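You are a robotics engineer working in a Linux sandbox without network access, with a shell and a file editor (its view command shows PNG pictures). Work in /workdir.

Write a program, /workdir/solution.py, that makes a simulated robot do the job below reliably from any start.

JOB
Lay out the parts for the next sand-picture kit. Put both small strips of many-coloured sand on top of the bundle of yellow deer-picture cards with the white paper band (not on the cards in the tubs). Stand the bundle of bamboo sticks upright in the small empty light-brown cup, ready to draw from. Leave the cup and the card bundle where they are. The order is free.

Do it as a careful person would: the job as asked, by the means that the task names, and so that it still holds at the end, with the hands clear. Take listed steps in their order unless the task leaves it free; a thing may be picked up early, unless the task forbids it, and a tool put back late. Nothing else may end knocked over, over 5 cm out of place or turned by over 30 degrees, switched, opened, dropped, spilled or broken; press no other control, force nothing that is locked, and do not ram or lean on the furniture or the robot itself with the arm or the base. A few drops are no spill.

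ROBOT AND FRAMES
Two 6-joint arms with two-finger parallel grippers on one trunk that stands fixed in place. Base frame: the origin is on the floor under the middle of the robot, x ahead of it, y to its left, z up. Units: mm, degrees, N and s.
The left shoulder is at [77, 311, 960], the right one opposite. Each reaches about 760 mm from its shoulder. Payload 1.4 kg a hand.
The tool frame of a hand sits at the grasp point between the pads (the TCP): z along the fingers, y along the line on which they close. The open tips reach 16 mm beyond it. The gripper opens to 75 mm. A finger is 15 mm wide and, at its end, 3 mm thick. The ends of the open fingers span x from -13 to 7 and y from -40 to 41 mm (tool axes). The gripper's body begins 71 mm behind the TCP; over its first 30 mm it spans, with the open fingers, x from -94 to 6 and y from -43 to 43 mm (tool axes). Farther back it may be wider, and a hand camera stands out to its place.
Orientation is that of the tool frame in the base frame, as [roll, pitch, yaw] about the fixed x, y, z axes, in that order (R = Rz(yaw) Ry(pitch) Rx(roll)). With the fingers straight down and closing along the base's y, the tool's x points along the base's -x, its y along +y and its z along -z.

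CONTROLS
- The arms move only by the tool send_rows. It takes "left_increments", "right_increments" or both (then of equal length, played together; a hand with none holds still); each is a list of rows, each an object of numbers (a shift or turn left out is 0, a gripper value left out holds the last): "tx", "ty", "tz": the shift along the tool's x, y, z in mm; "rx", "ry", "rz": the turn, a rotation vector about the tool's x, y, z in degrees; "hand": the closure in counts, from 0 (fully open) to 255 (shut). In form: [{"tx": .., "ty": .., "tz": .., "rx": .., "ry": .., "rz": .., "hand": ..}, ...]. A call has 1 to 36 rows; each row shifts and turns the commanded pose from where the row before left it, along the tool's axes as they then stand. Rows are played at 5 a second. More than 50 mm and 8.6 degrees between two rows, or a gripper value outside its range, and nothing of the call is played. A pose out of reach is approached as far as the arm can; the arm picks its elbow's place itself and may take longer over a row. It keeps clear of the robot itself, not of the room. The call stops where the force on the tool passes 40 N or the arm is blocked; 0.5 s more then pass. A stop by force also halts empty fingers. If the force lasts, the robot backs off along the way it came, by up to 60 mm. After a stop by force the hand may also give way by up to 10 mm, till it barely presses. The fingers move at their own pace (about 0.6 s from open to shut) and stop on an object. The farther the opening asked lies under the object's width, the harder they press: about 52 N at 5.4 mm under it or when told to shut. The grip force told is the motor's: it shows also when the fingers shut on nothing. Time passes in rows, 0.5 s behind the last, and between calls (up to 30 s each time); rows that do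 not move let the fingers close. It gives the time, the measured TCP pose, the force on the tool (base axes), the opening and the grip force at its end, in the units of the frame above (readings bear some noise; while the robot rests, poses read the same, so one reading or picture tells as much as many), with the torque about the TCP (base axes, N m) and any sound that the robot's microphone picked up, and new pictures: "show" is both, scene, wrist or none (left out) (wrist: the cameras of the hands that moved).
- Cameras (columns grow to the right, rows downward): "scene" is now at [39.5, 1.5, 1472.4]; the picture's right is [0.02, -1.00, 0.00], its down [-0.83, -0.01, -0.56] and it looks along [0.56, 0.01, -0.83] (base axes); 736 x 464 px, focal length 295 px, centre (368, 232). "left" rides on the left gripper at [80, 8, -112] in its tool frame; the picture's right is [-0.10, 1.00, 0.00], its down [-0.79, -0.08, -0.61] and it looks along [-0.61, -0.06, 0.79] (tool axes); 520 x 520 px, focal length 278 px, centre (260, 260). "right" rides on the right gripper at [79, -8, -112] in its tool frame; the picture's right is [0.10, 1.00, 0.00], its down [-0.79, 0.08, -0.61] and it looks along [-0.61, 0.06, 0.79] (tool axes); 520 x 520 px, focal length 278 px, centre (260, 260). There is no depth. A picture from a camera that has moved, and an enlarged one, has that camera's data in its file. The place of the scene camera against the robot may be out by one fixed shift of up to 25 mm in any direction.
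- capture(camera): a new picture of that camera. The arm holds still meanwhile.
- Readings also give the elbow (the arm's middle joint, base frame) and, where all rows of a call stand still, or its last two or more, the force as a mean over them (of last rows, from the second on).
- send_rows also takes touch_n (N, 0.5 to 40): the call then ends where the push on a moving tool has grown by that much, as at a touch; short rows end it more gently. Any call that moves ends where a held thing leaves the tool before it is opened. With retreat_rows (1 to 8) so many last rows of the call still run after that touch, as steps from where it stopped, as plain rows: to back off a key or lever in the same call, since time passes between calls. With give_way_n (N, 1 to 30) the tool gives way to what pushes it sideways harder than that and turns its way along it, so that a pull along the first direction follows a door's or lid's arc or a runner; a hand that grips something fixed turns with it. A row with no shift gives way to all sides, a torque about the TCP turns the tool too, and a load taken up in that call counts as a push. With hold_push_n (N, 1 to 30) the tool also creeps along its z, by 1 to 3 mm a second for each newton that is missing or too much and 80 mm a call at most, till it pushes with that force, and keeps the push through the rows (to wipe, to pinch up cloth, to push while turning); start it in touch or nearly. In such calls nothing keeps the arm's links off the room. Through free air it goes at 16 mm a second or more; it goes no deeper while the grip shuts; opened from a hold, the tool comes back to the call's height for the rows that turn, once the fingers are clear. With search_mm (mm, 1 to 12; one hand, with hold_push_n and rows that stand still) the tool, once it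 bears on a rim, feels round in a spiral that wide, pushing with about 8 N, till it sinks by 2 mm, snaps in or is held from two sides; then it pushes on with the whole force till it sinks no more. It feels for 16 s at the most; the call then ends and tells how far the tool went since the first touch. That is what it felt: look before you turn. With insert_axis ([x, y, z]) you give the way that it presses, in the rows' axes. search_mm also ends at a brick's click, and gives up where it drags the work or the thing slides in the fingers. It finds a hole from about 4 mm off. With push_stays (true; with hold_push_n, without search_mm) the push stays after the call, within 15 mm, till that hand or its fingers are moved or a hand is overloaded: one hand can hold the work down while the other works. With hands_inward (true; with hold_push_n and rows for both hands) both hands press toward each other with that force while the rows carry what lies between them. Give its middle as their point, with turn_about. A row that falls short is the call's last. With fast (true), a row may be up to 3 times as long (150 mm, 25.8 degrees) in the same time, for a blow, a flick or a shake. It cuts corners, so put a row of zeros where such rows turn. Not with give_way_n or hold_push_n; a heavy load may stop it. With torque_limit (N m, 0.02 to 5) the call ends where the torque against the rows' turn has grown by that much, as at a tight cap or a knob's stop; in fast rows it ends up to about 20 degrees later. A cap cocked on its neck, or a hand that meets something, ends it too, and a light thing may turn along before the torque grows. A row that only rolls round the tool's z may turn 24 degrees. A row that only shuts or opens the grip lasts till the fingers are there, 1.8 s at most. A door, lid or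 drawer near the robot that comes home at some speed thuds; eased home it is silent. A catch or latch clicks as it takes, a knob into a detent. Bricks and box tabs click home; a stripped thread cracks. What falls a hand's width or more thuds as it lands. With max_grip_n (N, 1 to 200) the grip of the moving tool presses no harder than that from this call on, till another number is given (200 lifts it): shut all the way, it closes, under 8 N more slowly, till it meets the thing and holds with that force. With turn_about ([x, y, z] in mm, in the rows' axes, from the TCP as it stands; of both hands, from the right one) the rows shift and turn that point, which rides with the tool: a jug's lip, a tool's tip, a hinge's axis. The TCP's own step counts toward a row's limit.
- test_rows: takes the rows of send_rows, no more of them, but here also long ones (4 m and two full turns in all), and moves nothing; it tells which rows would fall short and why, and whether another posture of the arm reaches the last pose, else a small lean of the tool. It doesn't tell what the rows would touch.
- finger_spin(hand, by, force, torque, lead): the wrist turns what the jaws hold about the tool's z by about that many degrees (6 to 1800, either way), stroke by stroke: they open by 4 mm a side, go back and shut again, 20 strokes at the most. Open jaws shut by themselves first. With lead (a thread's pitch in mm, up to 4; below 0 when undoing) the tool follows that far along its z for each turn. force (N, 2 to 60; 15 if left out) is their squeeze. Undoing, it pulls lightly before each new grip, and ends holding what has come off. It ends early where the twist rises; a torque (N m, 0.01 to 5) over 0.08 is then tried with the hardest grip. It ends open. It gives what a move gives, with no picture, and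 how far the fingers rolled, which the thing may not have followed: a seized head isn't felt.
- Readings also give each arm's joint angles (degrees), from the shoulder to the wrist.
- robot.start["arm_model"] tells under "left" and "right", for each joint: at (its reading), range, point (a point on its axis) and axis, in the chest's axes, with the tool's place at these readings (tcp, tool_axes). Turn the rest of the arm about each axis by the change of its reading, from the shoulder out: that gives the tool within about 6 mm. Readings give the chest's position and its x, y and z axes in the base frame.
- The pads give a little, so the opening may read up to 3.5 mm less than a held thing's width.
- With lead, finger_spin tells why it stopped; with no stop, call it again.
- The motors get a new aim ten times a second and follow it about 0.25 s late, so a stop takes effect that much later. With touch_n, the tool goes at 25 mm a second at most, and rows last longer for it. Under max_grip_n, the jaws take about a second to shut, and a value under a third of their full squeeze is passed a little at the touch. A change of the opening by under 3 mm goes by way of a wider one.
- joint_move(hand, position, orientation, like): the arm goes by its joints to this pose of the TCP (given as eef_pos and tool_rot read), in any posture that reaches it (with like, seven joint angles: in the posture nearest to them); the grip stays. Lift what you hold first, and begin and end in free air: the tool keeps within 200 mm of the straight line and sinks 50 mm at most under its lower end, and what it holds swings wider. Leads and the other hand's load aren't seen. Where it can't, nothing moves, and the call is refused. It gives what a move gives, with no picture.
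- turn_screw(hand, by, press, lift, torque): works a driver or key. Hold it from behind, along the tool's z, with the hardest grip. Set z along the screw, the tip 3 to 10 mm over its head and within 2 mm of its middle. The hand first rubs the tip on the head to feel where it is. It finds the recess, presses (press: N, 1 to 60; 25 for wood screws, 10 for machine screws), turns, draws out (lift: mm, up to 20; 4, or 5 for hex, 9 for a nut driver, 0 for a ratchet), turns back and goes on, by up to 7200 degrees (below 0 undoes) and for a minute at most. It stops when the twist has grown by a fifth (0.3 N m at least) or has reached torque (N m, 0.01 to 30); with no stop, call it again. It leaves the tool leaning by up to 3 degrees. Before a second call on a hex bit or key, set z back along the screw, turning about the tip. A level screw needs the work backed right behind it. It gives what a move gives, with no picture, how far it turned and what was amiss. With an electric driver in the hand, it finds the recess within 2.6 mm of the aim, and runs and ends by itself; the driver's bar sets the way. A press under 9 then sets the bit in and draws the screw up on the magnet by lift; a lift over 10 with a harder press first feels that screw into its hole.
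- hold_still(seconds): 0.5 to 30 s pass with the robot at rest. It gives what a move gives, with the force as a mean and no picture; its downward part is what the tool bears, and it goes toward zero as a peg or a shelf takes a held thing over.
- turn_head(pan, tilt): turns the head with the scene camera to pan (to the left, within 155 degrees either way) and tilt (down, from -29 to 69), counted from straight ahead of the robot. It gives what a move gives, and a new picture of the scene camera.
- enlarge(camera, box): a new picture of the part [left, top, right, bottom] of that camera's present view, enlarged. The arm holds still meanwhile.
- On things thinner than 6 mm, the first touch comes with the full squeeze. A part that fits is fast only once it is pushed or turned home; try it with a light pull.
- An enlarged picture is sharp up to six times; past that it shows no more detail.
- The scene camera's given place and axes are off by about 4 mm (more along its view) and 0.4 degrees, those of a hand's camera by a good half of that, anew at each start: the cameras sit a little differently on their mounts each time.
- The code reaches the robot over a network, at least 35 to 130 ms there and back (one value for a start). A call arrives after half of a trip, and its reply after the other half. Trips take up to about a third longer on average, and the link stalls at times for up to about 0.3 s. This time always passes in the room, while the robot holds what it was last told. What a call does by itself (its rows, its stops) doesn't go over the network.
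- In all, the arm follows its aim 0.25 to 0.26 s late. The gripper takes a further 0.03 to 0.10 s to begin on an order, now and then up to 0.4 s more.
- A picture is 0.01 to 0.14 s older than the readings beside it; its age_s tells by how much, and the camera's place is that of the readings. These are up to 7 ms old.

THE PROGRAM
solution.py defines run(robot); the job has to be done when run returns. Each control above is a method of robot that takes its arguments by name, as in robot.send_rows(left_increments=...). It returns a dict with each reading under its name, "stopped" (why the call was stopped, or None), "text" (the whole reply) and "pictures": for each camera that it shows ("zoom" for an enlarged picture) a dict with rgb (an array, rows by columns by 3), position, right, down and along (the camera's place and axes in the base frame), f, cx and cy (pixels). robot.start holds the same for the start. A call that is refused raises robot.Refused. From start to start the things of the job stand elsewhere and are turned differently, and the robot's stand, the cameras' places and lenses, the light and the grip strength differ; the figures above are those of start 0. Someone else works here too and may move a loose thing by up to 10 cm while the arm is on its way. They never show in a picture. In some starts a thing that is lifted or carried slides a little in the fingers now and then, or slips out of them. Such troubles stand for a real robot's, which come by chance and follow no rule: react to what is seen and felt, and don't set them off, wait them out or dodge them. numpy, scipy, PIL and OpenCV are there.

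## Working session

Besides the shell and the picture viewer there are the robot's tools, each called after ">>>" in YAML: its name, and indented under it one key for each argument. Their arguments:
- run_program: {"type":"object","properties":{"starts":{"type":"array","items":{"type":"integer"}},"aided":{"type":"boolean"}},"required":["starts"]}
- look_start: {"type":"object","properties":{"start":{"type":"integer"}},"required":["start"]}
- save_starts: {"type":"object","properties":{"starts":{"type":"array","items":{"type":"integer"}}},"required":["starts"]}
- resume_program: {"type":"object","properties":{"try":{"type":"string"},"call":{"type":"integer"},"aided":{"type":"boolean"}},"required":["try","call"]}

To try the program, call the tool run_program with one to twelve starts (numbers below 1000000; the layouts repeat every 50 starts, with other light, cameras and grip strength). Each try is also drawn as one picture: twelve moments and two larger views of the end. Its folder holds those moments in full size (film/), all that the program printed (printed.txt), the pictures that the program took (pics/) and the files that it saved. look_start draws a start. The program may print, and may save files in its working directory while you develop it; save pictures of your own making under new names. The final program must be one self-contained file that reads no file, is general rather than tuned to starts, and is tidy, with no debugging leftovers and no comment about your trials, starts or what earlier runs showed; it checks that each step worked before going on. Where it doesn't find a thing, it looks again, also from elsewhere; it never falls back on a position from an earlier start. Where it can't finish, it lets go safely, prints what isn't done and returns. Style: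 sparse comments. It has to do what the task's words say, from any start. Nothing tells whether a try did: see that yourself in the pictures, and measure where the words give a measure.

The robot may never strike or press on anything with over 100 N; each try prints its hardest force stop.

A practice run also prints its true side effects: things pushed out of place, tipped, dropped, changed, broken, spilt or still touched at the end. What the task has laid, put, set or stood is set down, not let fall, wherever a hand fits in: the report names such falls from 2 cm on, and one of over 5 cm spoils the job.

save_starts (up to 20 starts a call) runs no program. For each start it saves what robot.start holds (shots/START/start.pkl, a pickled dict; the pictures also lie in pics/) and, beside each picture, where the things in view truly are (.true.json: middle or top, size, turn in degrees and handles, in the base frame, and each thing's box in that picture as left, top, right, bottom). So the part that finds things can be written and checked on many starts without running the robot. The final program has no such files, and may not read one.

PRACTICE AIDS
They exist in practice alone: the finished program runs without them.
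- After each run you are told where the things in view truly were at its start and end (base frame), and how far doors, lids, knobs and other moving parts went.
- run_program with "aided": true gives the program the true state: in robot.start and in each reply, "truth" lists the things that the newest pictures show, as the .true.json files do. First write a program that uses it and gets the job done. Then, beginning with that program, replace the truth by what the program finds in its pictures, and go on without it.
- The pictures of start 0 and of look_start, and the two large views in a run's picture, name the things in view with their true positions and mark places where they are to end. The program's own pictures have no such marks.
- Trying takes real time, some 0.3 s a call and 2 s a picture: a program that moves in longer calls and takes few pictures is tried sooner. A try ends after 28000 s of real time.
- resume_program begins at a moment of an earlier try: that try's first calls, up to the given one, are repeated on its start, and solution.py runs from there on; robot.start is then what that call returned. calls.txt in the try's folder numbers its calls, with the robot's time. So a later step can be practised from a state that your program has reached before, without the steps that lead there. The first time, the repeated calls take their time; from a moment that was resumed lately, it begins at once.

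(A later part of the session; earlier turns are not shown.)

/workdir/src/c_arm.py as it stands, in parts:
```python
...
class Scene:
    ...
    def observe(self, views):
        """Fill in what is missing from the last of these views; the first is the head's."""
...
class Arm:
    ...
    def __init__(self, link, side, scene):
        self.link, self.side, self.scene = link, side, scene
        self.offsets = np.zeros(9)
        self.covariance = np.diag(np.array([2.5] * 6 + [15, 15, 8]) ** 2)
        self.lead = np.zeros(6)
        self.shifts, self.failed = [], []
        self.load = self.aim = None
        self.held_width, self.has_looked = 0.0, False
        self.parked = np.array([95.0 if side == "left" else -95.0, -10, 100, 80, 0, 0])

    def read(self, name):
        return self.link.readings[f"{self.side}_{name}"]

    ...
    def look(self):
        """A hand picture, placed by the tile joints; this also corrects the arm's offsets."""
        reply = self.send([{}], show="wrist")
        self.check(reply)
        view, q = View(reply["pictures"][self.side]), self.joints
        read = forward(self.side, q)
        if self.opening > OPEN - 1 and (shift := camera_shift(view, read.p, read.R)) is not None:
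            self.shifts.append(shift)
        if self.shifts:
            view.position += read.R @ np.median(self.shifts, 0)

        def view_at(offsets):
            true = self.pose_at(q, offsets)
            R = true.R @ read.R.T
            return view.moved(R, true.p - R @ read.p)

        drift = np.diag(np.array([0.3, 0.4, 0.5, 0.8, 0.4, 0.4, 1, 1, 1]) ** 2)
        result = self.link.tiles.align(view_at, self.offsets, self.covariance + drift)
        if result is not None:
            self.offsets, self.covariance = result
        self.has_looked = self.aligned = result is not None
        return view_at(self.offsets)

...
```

```bash
cd /workdir; cat src/d_plan.py; cat src/e_job.py; cat src/z_dev.py; cat build.py
```

```text
@dataclass(frozen=True)
class Grasp:
    """How a hand takes a thing: turned against its heading, leaning, with the fingertips ahead of and over its foot."""
    cost: float
    width: float
    spare: float
    turn: float
    lean: float
    ahead: float
    height: float
    skew: float = 0.0

    @property
    def opening(self):
        return min(self.width + self.spare + 0.4 * abs(self.skew), OPEN)

    def pose(self, thing):
        heading = thing.heading + self.turn
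        return fingertips_at(thing.foot + self.ahead * level(heading) + self.height * UP, heading + self.skew, self.lean)

    def load(self, thing):
        """The thing in tool axes, once the closing fingers have squared it."""
        return replace(self, skew=0).pose(thing).grips(thing)


def strip_grasps():
    ways = ((STRIP[1], (0, 180), (0, -13, 13, -19), (0, -10, 10, -20, 20, -30, 30)),
            (STRIP[0], (90, 270), (0, -5), (0, -7, 7, -14, 14)))
    for width, *choices in ways:
        for turning, ahead, skew, spare, lean in product(*choices, (20, 12), LEANS):
            cost = (lean / 22) ** 2 * (3 if lean < 0 else 1) + (20 - spare) / 6
            cost += 2.5 + abs(ahead) / 3 + abs(skew) / 4 if width == STRIP[0] else abs(ahead) / 8 + abs(skew) / 6
            yield Grasp(cost, width, spare, turning, lean, ahead, 0.5, skew)


def upright_grasps():
    for turning, spare, lean in product(range(0, 360, 15), (36, 18), LEANS):
        yield Grasp((lean / 25) ** 2 + (36 - spare) / 9, STICKS_WIDTH, spare, turning, lean, 0, 49)


def lying_grasps():
    for turning, spare, lean in product((0, 180), (26, 14), LEANS):
        yield Grasp((26 - spare) / 9, STICKS_WIDTH, spare, turning, lean, (-47 if turning else 47) + 0.1 * lean, -10.5)


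LEANS = (-28, -23, -17, -9, 0, 8, 15, 21, 27, 32, 36, 40, 43, 46, 48)
STRIP_GRASPS, UPRIGHT_GRASPS, LYING_GRASPS = (
    sorted(grasps(), key=lambda g: g.cost) for grasps in (strip_grasps, upright_grasps, lying_grasps))
PLAIN_GRASPS = [g for g in STRIP_GRASPS if (g.ahead, g.skew, g.spare) == (0, 0, 20) and g.lean in (-17, 0, 21, 32, 43)]


def approach_height(thing, support):
    """From how high the hand comes straight down to take or put the thing."""
    if thing.kind == "strip":
        return 14.0
    return CUP_HEIGHT + 6 if support is not None else 28.0


def tightness(arm, pose, opening, thing, ignore=None):
    """A cost for taking or putting the thing at this hand pose; infinite if the arm cannot."""
    if (leeway := arm.leeway(pose)) < 0:
        return np.inf
    support = arm.scene.support(thing)
    height = approach_height(thing, support)
    leeway = min(leeway, arm.leeway(pose.shifted(height + 2)), arm.leeway(pose.shifted(height, 40)))
    room = 99 if leeway >= 0 else -1
    for rise in (0, height / 2, height + 2, height + 24):
        if room >= 1.5:
            higher = pose.shifted(rise) if rise < height + 3 else arm.above(pose, rise, opening)
            room = min(room, arm.clearance(higher, opening, (thing, support, ignore)))
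    if room < 1.5:
        return np.inf
    failures = sum(distance(pose, failed) < 0.5 for failed in arm.failed)
    return max(8 - leeway, 0) / 4 + max(9 - room, 0) / 2 + (arm.solve(pose)[5] / 150) ** 2 + 3 * failures


def distance(a, b):
    return np.linalg.norm(a.p - b.p) / 100 + np.linalg.norm(turn_between(a.R, b.R)) / 40


def ranked(slots):
    """Slots are (cost, the thing as it would stand there)."""
    return sorted((slot for slot in slots if slot[0] < np.inf), key=lambda slot: slot[0])


def turned(slots, angles):
    return [(cost, replace(thing, axes=rot(2, angle) @ thing.axes)) for cost, thing in slots for angle in angles]


def strip_gap(a, b):
    corners = (a.local(b.points)[:, :2], b.local(a.points)[:, :2])
    return max((np.maximum(c.min(0), -c.max(0)) - STRIP[:2] / 2).max() for c in corners)


def crowding(gap):
    return max(16 - gap, 0) / 4 + max(6 - gap, 0) if gap > 2 else np.inf


def card_places(cards):
    for angle, u, v in product(range(0, 180, 15), (0, -7, 7, -14, 14, -21, 21, -28, 28, -35, 35, -42, 42), (0, -9, 9, -18, 18, -24, 24)):
        margin = (CARDS[:2] / 2 - np.abs([u, v]) - abs(rot(2, angle)[:2, :2]) @ STRIP[:2] / 2).min()
        if margin > -1:
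            cost = max(11 - margin, 0) / 3 + max(3 - margin, 0) / 2 + abs(angle - 90) / 90 + np.hypot(u, v) / 60
            yield cost, Thing("strip", cards.foot + cards.axes @ [u, v, CARDS[2]], cards.axes @ rot(2, angle))


def card_slots(arms, strip):
    """Places on the cards that are clear of a strip lying there, or leave a good one to the strip that follows."""
    scene = arms[0].scene
    others = [s for s in scene.strips if s is not strip]
    lying = [s for s in others if scene.support(s) is not None]
    slots = ranked((cost + sum(crowding(strip_gap(slot, s)) for s in lying), slot) for cost, slot in card_places(scene.cards))
    if others and not lying:
        slots = ranked((cost + awkwardness(arms, slot, strip), slot) for cost, slot in slots)
        slots = ranked((cost + second_best(slot, slots), slot) for cost, slot in slots) or slots
    return turned(slots, (0, 180))


def awkwardness(arms, slot, strip):
    least = np.inf
    for grasp, arm in product(PLAIN_GRASPS, arms):
        if grasp.cost < least - 1:
            least = min(least, grasp.cost + tightness(arm, grasp.pose(slot), grasp.width + RELEASE, slot, strip))
    return least


def second_best(first, slots):
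    least = np.inf
    for cost, slot in slots:
        if cost < least and apart(first.foot, slot.foot) > STRIP[1] + 6:
            least = min(least, cost + crowding(strip_gap(first, slot) - 4))
    return least


def cup_slots(cup):
    return turned([(0.0, Thing("sticks", cup.foot + CUP_FLOOR * UP, np.eye(3)))], range(0, 360, 15))


def counter_slots(scene, thing, toward):
    """Bare spots between places where things have stood, which are sure to be on the counter."""
    cells = {tuple(np.rint((a + (b - a) * t)[:2] / 25) * 25) for a, b in product(scene.places, repeat=2) for t in (0, 0.25, 0.5)}
    points = np.array([[x, y, TABLE] for x, y in sorted(cells)])
    room = np.min([scene.room_at(points)] + [distance_to(t, points) for t in scene.things if t is not thing], 0)
    spots = ranked((apart(p, toward) / 60, p) for p in points[room > 50])[:25]
    slots = turned([(cost, Thing(thing.kind, p, np.eye(3))) for cost, p in spots], range(0, 360, 30))
    if not thing.upright:
        # If it cannot be stood up in one go, it is first laid with its top toward the robot.
        facing = [(cost + 12, p, 180 + angle) for cost, p in spots for angle in (-60, -30, 0, 30, 60)]
        slots += [(cost, replace(lying_sticks([*p[:2], h]), axes=rot(2, h - thing.heading) @ thing.axes)) for cost, p, h in facing]
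    return ranked(slots)


def pose_for(load, goal):
    """The hand pose that brings a held thing to the goal."""
    R = goal.axes @ load.axes.T
    return Pose(goal.foot - R @ load.foot, R)


def best_goal(arm, load, width, slots, ignore=None, bound=np.inf):
    """(cost, goal) of the best slot for a held thing."""
    choice = np.inf, None
    for cost, goal in slots:
        if cost >= min(choice[0], bound):
            break
        cost += tightness(arm, pose_for(load, goal).shifted(1), width + RELEASE, goal, ignore)
        if cost < choice[0]:
            choice = cost, goal
    return choice


def plan(arms, thing, slots):
    """(arm, grasp) for taking the thing so that the same hand can put it in one of the slots, or None."""
    grasps = STRIP_GRASPS if thing.kind == "strip" else UPRIGHT_GRASPS if thing.upright else LYING_GRASPS
    least, choice, puts = np.inf, None, {}
    for grasp, arm in product(grasps, arms):
        if not slots or grasp.cost + slots[0][0] >= least:
            break
        cost = grasp.cost + apart(SHOULDER[arm.side], thing.foot) / 1000 + tightness(arm, grasp.pose(thing), grasp.opening, thing)
        if cost + slots[0][0] < least:
            key = arm.side, grasp.width, grasp.lean, grasp.ahead
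            if key not in puts:
                puts[key] = best_goal(arm, grasp.load(thing), grasp.width, slots, thing, least - grasp.cost)[0]
            if cost + puts[key] < least:
                least, choice = cost + puts[key], (arm, grasp)
    return choice


def overlook(arm, point, heading):
    """A pose from which the hand camera sees the point, as nearly as possible at that heading."""
    for lean, angle in sorted(product(range(0, 41, 10), range(-180, 180, 20)), key=lambda o: 2 * o[0] + abs(o[1])):
        R = rot(2, heading + angle) @ rot(1, 180 - lean)
        pose = Pose(point - R @ [-20, 0, 150], R)
        if arm.leeway(pose) > 4 and arm.clearance(pose, OPEN, floor=True) > 25:
            return pose
    raise Setback(f"the {arm.side} hand cannot look there")
class Job:
    ROUNDS, ATTEMPTS = 16, 6

    def __init__(self, robot):
        self.link, self.scene = Link(robot), Scene()
        self.arms = [Arm(self.link, side, self.scene) for side in SHOULDER]
        self.attempts = []

    def head_view(self):
        """The head camera's picture at twice its resolution."""
        picture = self.link.call("turn_head", pan=0, tilt=62)["pictures"]["scene"]
        h, w = (size // 2 for size in picture["rgb"].shape[:2])
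        parts = [[self.link.call("enlarge", camera="scene", box=[x, y, x + w, y + h])["pictures"]["zoom"]
                  for x in (0, w)] for y in (0, h)]
        rgb = np.vstack([np.hstack([part["rgb"] for part in row]) for row in parts])
        view = View({**picture, "rgb": rgb, **{key: parts[0][0][key] for key in ("f", "cx", "cy")}})
        view.cover = view.silhouette(grid(*(PLATE + [[150, 0, 0], [6, 0, 0]]).T))
        self.link.tiles = self.link.tiles or Tiles(view)
        return view.moved(*self.link.tiles.correction)

    def survey(self):
        """Find everything anew from the head, and with the hand cameras what it cannot see."""
        for arm in self.arms:
            arm.park()
        scene, views = self.scene, [self.head_view()]
        before = scene.things + [scene.dropped] * (scene.dropped is not None)
        scene.cards = scene.cup = scene.sticks = None
        scene.observe(views)
        if scene.missing:
            self.search(views, [t.foot for t in before if t.kind in scene.missing])

    def search(self, views, hints):
        scene = self.scene
        middle = np.mean(scene.places or [[400, 0, TABLE]], 0)
        points = grid((60, 200, 380, 560), np.arange(-720, 721, 180), [TABLE])
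        points = [p for p in points if scene.room_at(p) > 40 and (p[0] > PLATE[1, 0] or abs(p[1]) > PLATE[1, 1])]
        points.sort(key=lambda p: apart(p, middle) + 400 * views[0].shows(p + grid((-60, 0, 60), (-60, 0, 60), [0])))
        for point in (hints + points)[:10]:
            arm = self.nearest_arm(point)
            if scene.missing and apart(SHOULDER[arm.side], point) < REACH - 150:
                for other in self.arms:
                    if other is not arm:
                        other.park()
                try:
                    view = self.look_at(arm, point)
                except Setback:
                    continue
                views.append(view)
                scene.observe(views)
        for arm in self.arms:
            arm.park()

    def nearest_arm(self, point):
        return min(self.arms, key=lambda arm: apart(SHOULDER[arm.side], point))

    @staticmethod
    def look_at(arm, point, heading=None):
        arm.travel(overlook(arm, point, heading_of(point - SHOULDER[arm.side]) if heading is None else heading), OPEN)
        return arm.look()

    def find_again(self, view, thing, within, angle):
        others = [s for s in self.scene.strips if s is not thing]
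        seen = find_strips(view, self.scene.cards) if thing.kind == "strip" else [find_sticks(view)]
        seen = [t for t in seen if t is not None and all(apart(t.foot, s.foot) > 12 for s in others)]
        found = min(seen, key=lambda t: apart(t.foot, thing.foot), default=None)
        if found is None or apart(found.foot, thing.foot) > within or np.linalg.norm(turn_between(found.axes, thing.axes)) > angle:
            raise Setback(f"the {NAMES[thing.kind]} is not where it was")
        thing.foot, thing.axes = found.foot, found.axes
        self.scene.seat_sticks()

    def goal_slots(self, thing):
        if thing.kind == "strip":
            return card_slots(self.arms, thing)
        return cup_slots(self.scene.cup) if thing.upright else []

    def choose(self, arms, thing, slots):
        """(arm, grasp, slots) for going straight to the goal, or else to a spot nearer to it."""
        if choice := plan(arms, thing, slots):
            return *choice, slots
        slots = counter_slots(self.scene, thing, self.scene.goal_of(thing).foot)
        return *(plan(arms, thing, slots) or (None, None)), slots

    def bring(self, thing):
        slots = self.goal_slots(thing)
        arm, grasp, _ = self.choose(self.arms, thing, slots)
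        if arm is None:
            # An arm's reach is known exactly only once it has taken a picture.
            arm = min(self.arms, key=lambda a: apart(SHOULDER[a.side], thing.foot) + 100 * a.has_looked)
        arm.aim = grasp and grasp.pose(thing)
        self.find_again(self.look_at(arm, thing.middle, grasp and thing.heading + grasp.turn), thing, 130, 180)
        _, grasp, slots = self.choose([arm], thing, slots if thing.upright else [])
        if grasp is None:
            raise Setback(f"the {arm.side} hand cannot take the {NAMES[thing.kind]}")
        self.take(arm, thing, grasp)
        self.put(arm, slots)

    def take(self, arm, thing, grasp):
        scene = self.scene
        height = approach_height(thing, None)
        arm.aim = grasp.pose(thing)
        arm.travel(arm.above(arm.aim, height + 24, OPEN))
        self.find_again(arm.look(), thing, 14, 14)
        pose = grasp.pose(thing)
        arm.set_opening(grasp.opening)
        arm.settle(pose.shifted(height), 2, 3)
        # A strip is so flat that the fingertips have to rest on what it lies on.
        if arm.lower(pose.shifted(-1.5 if thing.kind == "strip" else 0)) > 5:
            raise Setback(f"the fingers did not get down beside the {NAMES[thing.kind]}")
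        if thing.kind == "sticks":
            arm.settle(pose)
        if not arm.grip(15 if thing.kind == "strip" else 20, grasp.width - 8, grasp.width + 5):
            raise Setback(f"the fingers missed the {NAMES[thing.kind]}")
        arm.load = grasp.load(thing) if thing.kind == "strip" else arm.pose.grips(thing)
        in_cup = thing.kind == "sticks" and scene.support(thing) is not None
        scene.remove(thing)
        arm.lift(36 + 30 * in_cup, 16 + 36 * in_cup)

    def check_goal(self, arm, goal):
        """The goal as the hand camera now sees it, or None if what it rests on has been moved."""
        scene, view = self.scene, arm.look()
        support = scene.support(goal)
        strips = [s for s in scene.strips if scene.support(s) is not None]
        cover = np.any([view.silhouette(t.grown(1.15)) for t in (arm.pose.carries(arm.load), *strips)], 0)
        if support is None:
            if coloured_share(view, goal.grown(1.8), cover, 0) > 0.2:
                raise Setback("the spot is not bare")
            return goal
        found = (find_cards if support.kind == "cards" else find_cup)(view, cover)
        if found is None or found.score < 0.85 or found.seen < 0.35:
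            if coloured_share(view, support.points, cover, 1) < 0.5:
                raise Setback(f"the {NAMES[support.kind]} is not where it was")
            return goal
        angle, shift = wrap(found.heading - support.heading, 180), apart(found.foot, support.foot)
        goal = Pose(found.foot, rot(2, angle)).carries(replace(goal, foot=goal.foot - support.foot))
        support.foot, support.axes = found.foot, rot(2, angle) @ support.axes
        if shift < 10 and abs(angle) < 10:
            return goal
        if support.kind == "cards":
            seen = [s for s in find_strips(view, support) if not cover[tuple(view.project(s.middle).astype(int)[::-1])]]
            scene.strips = [s for s in scene.strips if s not in strips] + [s for s in seen if scene.support(s) is not None]
        return None

    def put(self, arm, slots):
        scene = self.scene
        for _ in range(3):
            goal = best_goal(arm, arm.load, arm.held_width, slots)[1]
            if goal is None:
                raise Setback(f"the {arm.side} hand has no place for the {NAMES[arm.load.kind]}")
            height = approach_height(goal, scene.support(goal))
            arm.aim = pose_for(arm.load, goal)
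            arm.travel(arm.above(arm.aim, height + 19, arm.opening))
            if (checked := self.check_goal(arm, goal)) is not None:
                break
            slots = self.goal_slots(goal)
        else:
            raise Setback("the goal keeps moving")
        pose = pose_for(arm.load, checked)
        arm.settle(pose.shifted(height), 1.8, 3)
        if arm.lower(pose.shifted(-1)) > 14:
            arm.lift(height / 2 + 16)
            raise Setback(f"the {NAMES[goal.kind]} met something on its way down")
        arm.release()
        scene.add(checked)
        arm.lift(36 if goal.kind == "strip" else 50)

    def free_hands(self):
        """Set down what is still held, and take the fingers away from whatever they are at."""
        for arm in self.arms:
            if arm.load is not None:
                held = arm.pose.carries(arm.load)
                try:
                    self.put(arm, counter_slots(self.scene, held, held.foot))
                except Setback as setback:
                    print(setback)
            if arm.load is not None:
                arm.lower(arm.pose.shifted(TABLE - arm.pose.carries(arm.load).points[:, 2].min()))
            if arm.pose.p[2] < TABLE + 120:
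                arm.release()
                arm.lift(50)

    def next_thing(self):
        """What is still to be brought and has been tried least."""
        def tried(thing):
            return sum(apart(thing.foot, p) < 60 for p in self.attempts)

        things = [t for t in self.scene.out_of_place if self.scene.goal_of(t) is not None and tried(t) < self.ATTEMPTS]
        return min(things, key=tried, default=None)

    def work(self):
        upset = False
        for number in range(self.ROUNDS + 2):
            try:
                if upset:
                    self.free_hands()
                upset = False
                self.survey()
                if (thing := self.next_thing()) is None or number >= self.ROUNDS:
                    break
                self.attempts.append(thing.foot)
                self.bring(thing)
            except (Setback, ValueError, cv2.error) as setback:
                print(setback)
                upset = True
                for arm in self.arms:
                    arm.failed += [arm.aim] * (arm.aim is not None)
            for arm in self.arms:
                arm.aim = None
        for kind in self.scene.missing:
            print(f"Not done: a {NAMES[kind]} was not found.")
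        for thing in self.scene.out_of_place:
            print(f"Not done: a {NAMES[thing.kind]} is not in its place.")


def run(robot):
    Job(robot).work()


# ---- development logging (not part of the final file)
import pickle, sys, traceback, time as _time
np.set_printoptions(precision=1, suppress=True, linewidth=220)
_LOG = open("log.txt", "w"); _REC = []; _N = [0]; _TRUTH = {}
def log(*a):
    print(*a, file=_LOG, flush=True)
def _strip(reply):
    r = {k: v for k, v in reply.items() if k != "pictures"}
    r["pictures"] = {c: {k: v for k, v in p.items() if k != "rgb"} for c, p in (reply.get("pictures") or {}).items()}
    return r
def _who():
    return ">".join(f.name for f in traceback.extract_stack()[:-2] if f.name not in ("wrapped", "_call", "send", "run", "<module>") and "solution" in f.filename)
_call0 = Link.call
def _call(self, name, **a):
    _N[0] += 1
    try:
        r = _call0(self, name, **a)
    except Setback as e:
        log(_N[0], "REFUSED", e); _N[0] -= 1
        raise
    _REC.append(("call", _N[0], name, a, _strip(r)))
    if r.get("stopped"):
        log(_N[0], "STOPPED", r["stopped"])
    if "sound" in r.get("text", "") or "microphone" in r.get("text", ""):
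        log(_N[0], "SOUND", [l for l in r["text"].splitlines() if "sound" in l or "microphone" in l])
    for t in r.get("truth") or []:
        if "centre" in t and t["name"] in ("sand strip", "card bundle", "stick bundle", "stick cup"):
            log("      truth", t["name"], t["centre"], t.get("yaw"), t.get("tilt")) if name == "send_rows" and a.get("show") or name == "turn_head" else None
    return r
Link.call = _call
_JOB = [None]
def _show(t):
    return None if t is None else f"{t.kind} {t.foot} h{t.heading:.0f} z{t.axes[:, 2] * 100} sc{t.score:.2f} seen{t.seen:.2f}"
def _wrap(owner, name, after):
    f = getattr(owner, name) if owner else globals()[name]
    def wrapped(*a, **k):
        t0 = _time.process_time()
        try:
            r = f(*a, **k)
        except Setback as e:
            if not getattr(e, "logged", 0):
                log("  !! SETBACK in", name, e); e.logged = 1
            raise
        after(r, a, _time.process_time() - t0)
        return r
    setattr(owner, name, wrapped) if owner else globals().__setitem__(name, wrapped)
_wrap(Job, "__init__", lambda r, a, dt: _JOB.__setitem__(0, a[0]))
def _view_rec(v):
    return dict(position=v.position, right=v.axes[:, 0], down=v.axes[:, 1], along=v.axes[:, 2], f=v.f, cx=v.centre[0], cy=v.centre[1])
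def _looked(v, a, dt):
    arm = a[0]
    log(f"{_N[0]:3d} look#{sum(r[0] == 'look' for r in _REC)} o{arm.opening:.1f} aligned={arm.aligned} off{arm.offsets} p{arm.pose.p} shift{np.median(arm.shifts, 0) if arm.shifts else None} n{len(arm.shifts)} {dt:.1f}s")
    T = lambda t: None if t is None else (t.kind, t.foot, t.axes)
    _REC.append(("look", _N[0], arm.side, _view_rec(v), (arm.pose.p, arm.pose.R), T(arm.load), arm.opening, _who(), [T(t) for t in arm.scene.things]))
_wrap(Arm, "look", _looked)
def _moved(r, a, dt):
    arm = a[0]; P = arm.pose; low = min((P.p + P.R @ [x, 0, TIP])[2] for x in (-7, 5.5)) - TABLE
    err = P.p - arm.pose_at(a[1][-1]).p
    _REC.append(("move", _N[0], _who(), err, a[1][-1] - arm.joints, arm.joints))
    log(f"{_N[0]:3d} t{arm.link.readings['clock']:.0f} {arm.side[0]} {_who()[5:][-40:]:40s} via{len(a[1]) - 1} p{P.p} err{err} tip{low:.1f} F{np.array(arm.read('ft_force'))} o{arm.opening:.1f}")
_wrap(Arm, "move", _moved)
_wrap(Arm, "grip", lambda r, a, dt: log(f"    grip {r} o{a[0].opening:.1f}"))
_wrap(Job, "head_view", lambda v, a, dt: _REC.append(("scene", _N[0], _view_rec(v))))
for _n in ("find_cards", "find_cup", "find_sticks", "held_sticks", "held_strip"):
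    if _n in globals():
        _wrap(None, _n, lambda r, a, dt, n=_n: log("    ", n, _show(r), f"{dt:.1f}s"))
_wrap(None, "find_strips", lambda r, a, dt: log("     find_strips", [_show(t) for t in r]))
_wrap(None, "plan", lambda r, a, dt: log(f"     plan {len(a[2])} slots", r and (r[0].side, r[1]), f"{dt:.1f}s"))
_wrap(None, "card_slots", lambda r, a, dt: log(f"     card_slots {len(r)} {dt:.1f}s"))
_wrap(None, "coloured_share", lambda r, a, dt: log(f"     coloured_share {r:.2f}"))
_wrap(Arm, "lower", lambda r, a, dt: log(f"     lowered to {r:.1f}"))
for _n in [n for n, f in vars(Job).items() if callable(f) and n not in ("__init__", "head_view", "look_at")]:
    _wrap(Job, _n, lambda r, a, dt: None)
_run0 = run
def run(robot):
    try:
        _run0(robot)
    except Exception:
        log(traceback.format_exc()); print("EXC", traceback.format_exc()[-400:])
    finally:
        pickle.dump(_REC, open("rec.pkl", "wb"))
import sys
parts=['a_head','b_see','c_arm','d_plan','e_job']
src='\n\n\n'.join(open(f'/workdir/src/{p}.py').read().strip('\n') for p in parts)+'\n'
open('/workdir/lib.py','w').write(src)
if 'final' not in sys.argv: src+=open('/workdir/src/z_dev.py').read()
open('/workdir/solution.py','w').write(src)
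compile(src,'solution.py','exec'); print(len(src.splitlines()),'lines')
```

```bash
cd /workdir; python3 - <<'E'
import re
p='src/d_plan.py'; s=open(p).read()
s=s.replace("abs(angle - 90) / 90 + np.hypot(u, v) / 60","abs(angle - 90) / 90 + (u * u + v * v) / 1500")
open(p,'w').write(s)
p='src/c_arm.py'; s=open(p).read()
s=s.replace("""            self.offsets, self.covariance = result
        self.has_looked = self.aligned = result is not None
""","""            self.offsets, self.covariance = result
        self.aligned = result is not None
""")
s=s.replace("self.held_width, self.has_looked = 0.0, False","self.held_width, self.aligned = 0.0, False")
open(p,'w').write(s)
p='src/e_job.py'; s=open(p).read()
s=s.replace("a.has_looked","a.aligned")
s=s.replace("""                views.append(view)
                scene.observe(views)
""","""                if arm.aligned:
                    views.append(view)
                    scene.observe(views)
""")
open(p,'w').write(s)
E
python3 build.py; cat summ.py; cat t11.py
```

```text
1429 lines
import sys,re
from t11 import *
for run in sys.argv[1:]:
    run=run.strip('/').split('/')[-1]; txt=open(f'runs/{run}/log.txt').read().splitlines(); print('==',run)
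    for i,l in enumerate(txt):
        if re.search('SETBACK|STOPPED|SOUND|REFUSED|Traceback|Error|aligned=False|grip False',l): print('  ',l[:220])
    H=held_rows(run); first=None; s=''
    for a,b in zip(H,H[1:]):
        if a is None and b is not None: first=b; last=(b[5]-b[4].p)@b[4].R; lt=b[6]
        if a and b:
            rel=(b[5]-b[4].p)@b[4].R
            if np.linalg.norm(rel-last)>3 or abs(b[6]-lt)>2: print('   held change at',b[0],rel-last,'tilt',lt,'->',b[6],'J3 %.0f'%b[3][2],'look' if b[7] else '')
            last,lt=rel,b[6]
from dv import *
import sys
def held_rows(run):
    R=rec(run); out=[]
    for r in R:
        if r[0]!='call' or r[2]!='send_rows': continue
        side='left' if 'left_increments' in r[3] else 'right'; a=r[4]
        if a[side+'_grip_force']<5: out.append(None); continue
        P=reading(a,side); name='stick bundle' if 26<a[side+'_opening']<34 else 'sand strip'
        T=[t for t in a.get('truth',[]) if t['name']==name]
        if not T: continue
        t=min(T,key=lambda t:np.linalg.norm(t['centre']-P.p))
        if np.linalg.norm(t['centre']-P.p)>70: continue
        out.append((r[1],len(r[3][side+'_increments']),side,inverse(side,P),P,np.array(t['centre']),t.get('tilt'),bool(r[3].get('show')),np.array(a[side+'_ft_force'])))
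    return out
if __name__=='__main__':
  for run in sys.argv[1:]:
    H=held_rows(run); print(run)
    for a,b in zip(H,H[1:]):
        if a and b and b[7]:
            d=(b[5]-b[4].p)-(a[5]-a[4].p); prev=H[H.index(a)-1]
            print(' ',a[0],'rows',a[1],'q from',prev and prev[3][1:4],'to',a[3][1:4],'hidden shift',d@rot(2,a[3][0]),'reading',(b[4].p-a[4].p)@rot(2,a[3][0]),'tilt',a[6],b[6])
```

>>> run_program:
  starts: [1,5,17,22,24,26]
  aided: true

```text
start 1: the program ran to its end; ended at 160 s after 92 calls; force stops 0; side effects: none; picture: runs/016_start1/film.png
truly, at the start (base frame, mm): sand strip middle [291.0, 474.0, 763.0], turned 8.0 degrees; card bundle middle [201.0, 279.0, 770.0], turned 17.0 degrees; sand strip middle [343.0, 374.0, 763.0], turned 36.0 degrees; stick bundle middle [363.0, 35.0, 792.0], turned 89.0 degrees; stick cup top [442.0, 162.0, 764.0], turned 27.0 degrees; stick cup middle [442.0, 162.0, 784.0], turned 27.0 degrees
truly, at the end (base frame, mm): sand strip middle [183.0, 255.0, 783.0], turned 16.0 degrees; card bundle middle [201.0, 279.0, 770.0], turned 17.0 degrees; sand strip middle [235.0, 291.0, 783.0], turned -73.0 degrees; stick bundle middle [444.0, 161.0, 796.0], turned 164.0 degrees; stick cup top [442.0, 162.0, 764.0], turned 27.0 degrees; green mat middle [114.0, 731.0, 761.0]
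truly, parts that move: top stock drawer slides from 0 (shut) to 475 (open) mm: 0 at the start, 0 to 0 on the way, 0 at the end; second stock drawer slides from 0 (shut) to 475 (open) mm: 0 at the start, 0 to 0 on the way, 0 at the end

start 5: the program ran to its end; ended at 499 s after 247 calls; force stops 0; side effects: none; picture: runs/016_start5/film.png
truly, at the start (base frame, mm): sand strip middle [223.0, 544.0, 763.0], turned 25.0 degrees; card bundle middle [161.0, 431.0, 770.0], turned -21.0 degrees; sand strip middle [320.0, 424.0, 763.0], turned 76.0 degrees; stick bundle middle [469.0, -26.0, 792.0], turned 75.0 degrees; stick cup top [260.0, 206.0, 764.0], turned -170.0 degrees; stick cup middle [260.0, 206.0, 784.0], turned -170.0 degrees; top stock drawer middle [467.0, 226.0, 614.0], slid to 0.0 (shut 0.0, open 475.0)
truly, at the end (base frame, mm): sand strip middle [165.0, 425.0, 783.0], turned -1.0 degrees; card bundle middle [130.0, 410.0, 770.0], turned -4.0 degrees; sand strip middle [111.0, 473.0, 774.0], turned 53.0 degrees; stick bundle middle [257.0, 207.0, 796.0], turned 120.0 degrees; stick cup top [260.0, 206.0, 764.0], turned -170.0 degrees; green mat middle [114.0, 731.0, 761.0]
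truly, parts that move: top stock drawer slides from 0 (shut) to 475 (open) mm: 0 at the start, 0 to 0 on the way, 0 at the end; second stock drawer slides from 0 (shut) to 475 (open) mm: 0 at the start, 0 to 0 on the way, 0 at the end
the left arm was stopped: out of reach
the left arm did not get there
the fingers missed the sand strip
the fingers missed the sand strip
the fingers missed the sand strip
the fingers missed the sand strip
the fingers missed the sand strip
the fingers missed the sand strip
Not done: a sand strip is not in its place.

start 17: the program ran to its end; ended at 146 s after 92 calls; force stops 0; side effects: none; picture: runs/016_start17/film.png
truly, at the start (base frame, mm): sand strip middle [625.0, 285.0, 763.0], turned 75.0 degrees; card bundle middle [399.0, 257.0, 770.0], turned 174.0 degrees; sand strip middle [674.0, 2.0, 763.0], turned -35.0 degrees; stick bundle middle [451.0, -321.0, 792.0], turned 30.0 degrees; stick cup top [509.0, -111.0, 764.0], turned -170.0 degrees; stick cup middle [509.0, -111.0, 784.0], turned -170.0 degrees
truly, at the end (base frame, mm): sand strip middle [421.0, 253.0, 783.0], turned 84.0 degrees; card bundle middle [399.0, 257.0, 770.0], turned 174.0 degrees; sand strip middle [371.0, 258.0, 783.0], turned -81.0 degrees; stick bundle middle [507.0, -112.0, 796.0], turned 60.0 degrees; stick cup top [509.0, -111.0, 764.0], turned -170.0 degrees
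truly, parts that move: top stock drawer slides from 0 (shut) to 475 (open) mm: 0 at the start, 0 to 0 on the way, 0 at the end; second stock drawer slides from 0 (shut) to 475 (open) mm: 0 at the start, 0 to 0 on the way, 0 at the end

start 22: the program ran to its end; ended at 216 s after 129 calls; force stops 0; side effects: none; picture: runs/016_start22/film.png
truly, at the start (base frame, mm): sand strip middle [622.0, 98.0, 763.0], turned 120.0 degrees; card bundle middle [381.0, -60.0, 770.0], turned -96.0 degrees; sand strip middle [654.0, 6.0, 763.0], turned -89.0 degrees; stick bundle middle [357.0, -450.0, 792.0], turned 94.0 degrees; stick cup top [389.0, -203.0, 764.0], turned 164.0 degrees; stick cup middle [389.0, -203.0, 784.0], turned 164.0 degrees; green mat middle [548.0, 436.0, 761.0]; small usb plug middle [396.0, 727.0, 763.0], turned -30.0 degrees
truly, at the end (base frame, mm): sand strip middle [389.0, -90.0, 783.0], turned 173.0 degrees; card bundle middle [381.0, -60.0, 770.0], turned -96.0 degrees; sand strip middle [384.0, -38.0, 783.0], turned -20.0 degrees; stick bundle middle [388.0, -204.0, 796.0], turned 139.0 degrees; stick cup top [389.0, -203.0, 764.0], turned 164.0 degrees
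the fingers missed the sand strip
the fingers did not get down beside the sand strip

start 24: the program ran to its end; ended at 138 s after 87 calls; force stops 0; side effects: none; picture: runs/016_start24/film.png
truly, at the start (base frame, mm): sand strip middle [338.0, 190.0, 763.0], turned -90.0 degrees; card bundle middle [274.0, 69.0, 770.0], turned 13.0 degrees; sand strip middle [462.0, 111.0, 763.0], turned -22.0 degrees; stick bundle middle [215.0, -228.0, 792.0], turned -136.0 degrees; stick cup top [327.0, -148.0, 764.0], turned -149.0 degrees; stick cup middle [327.0, -148.0, 784.0], turned -149.0 degrees
truly, at the end (base frame, mm): sand strip middle [247.0, 61.0, 783.0], turned -76.0 degrees; card bundle middle [271.0, 69.0, 770.0], turned 13.0 degrees; sand strip middle [292.0, 72.0, 783.0], turned -76.0 degrees; stick bundle middle [326.0, -146.0, 796.0], turned -93.0 degrees; stick cup top [327.0, -148.0, 764.0], turned -149.0 degrees; marker pen middle [333.0, -650.0, 769.0], turned -78.0 degrees
truly, parts that move: top stock drawer slides from 0 (shut) to 475 (open) mm: 0 at the start, 0 to 0 on the way, 0 at the end

start 26: the program ran to its end; ended at 145 s after 91 calls; force stops 0; side effects: none; picture: runs/016_start26/film.png
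truly, at the start (base frame, mm): sand strip middle [454.0, 239.0, 763.0], turned 29.0 degrees; card bundle middle [379.0, 33.0, 770.0], turned -62.0 degrees; sand strip middle [607.0, 155.0, 763.0], turned 83.0 degrees; stick bundle middle [539.0, -250.0, 792.0], turned 145.0 degrees; stick cup top [624.0, -140.0, 764.0], turned 21.0 degrees; green mat middle [362.0, 413.0, 761.0]; stick cup middle [624.0, -140.0, 784.0], turned 21.0 degrees
truly, at the end (base frame, mm): sand strip middle [367.0, 50.0, 783.0], turned 29.0 degrees; card bundle middle [379.0, 32.0, 770.0], turned -62.0 degrees; sand strip middle [387.0, 13.0, 783.0], turned 27.0 degrees; stick bundle middle [627.0, -138.0, 796.0], turned 160.0 degrees; stick cup top [625.0, -140.0, 764.0], turned 21.0 degrees; usb lead middle [85.0, 627.0, 762.0]; large usb plug middle [-35.0, 749.0, 763.0], turned -45.0 degrees; green mat middle [362.0, 413.0, 761.0]
truly, parts that move: top stock drawer slides from 0 (shut) to 475 (open) mm: 0 at the start, 0 to 0 on the way, 0 at the end; second stock drawer slides from 0 (shut) to 475 (open) mm: 0 at the start, 0 to 0 on the way, 0 at the end
```

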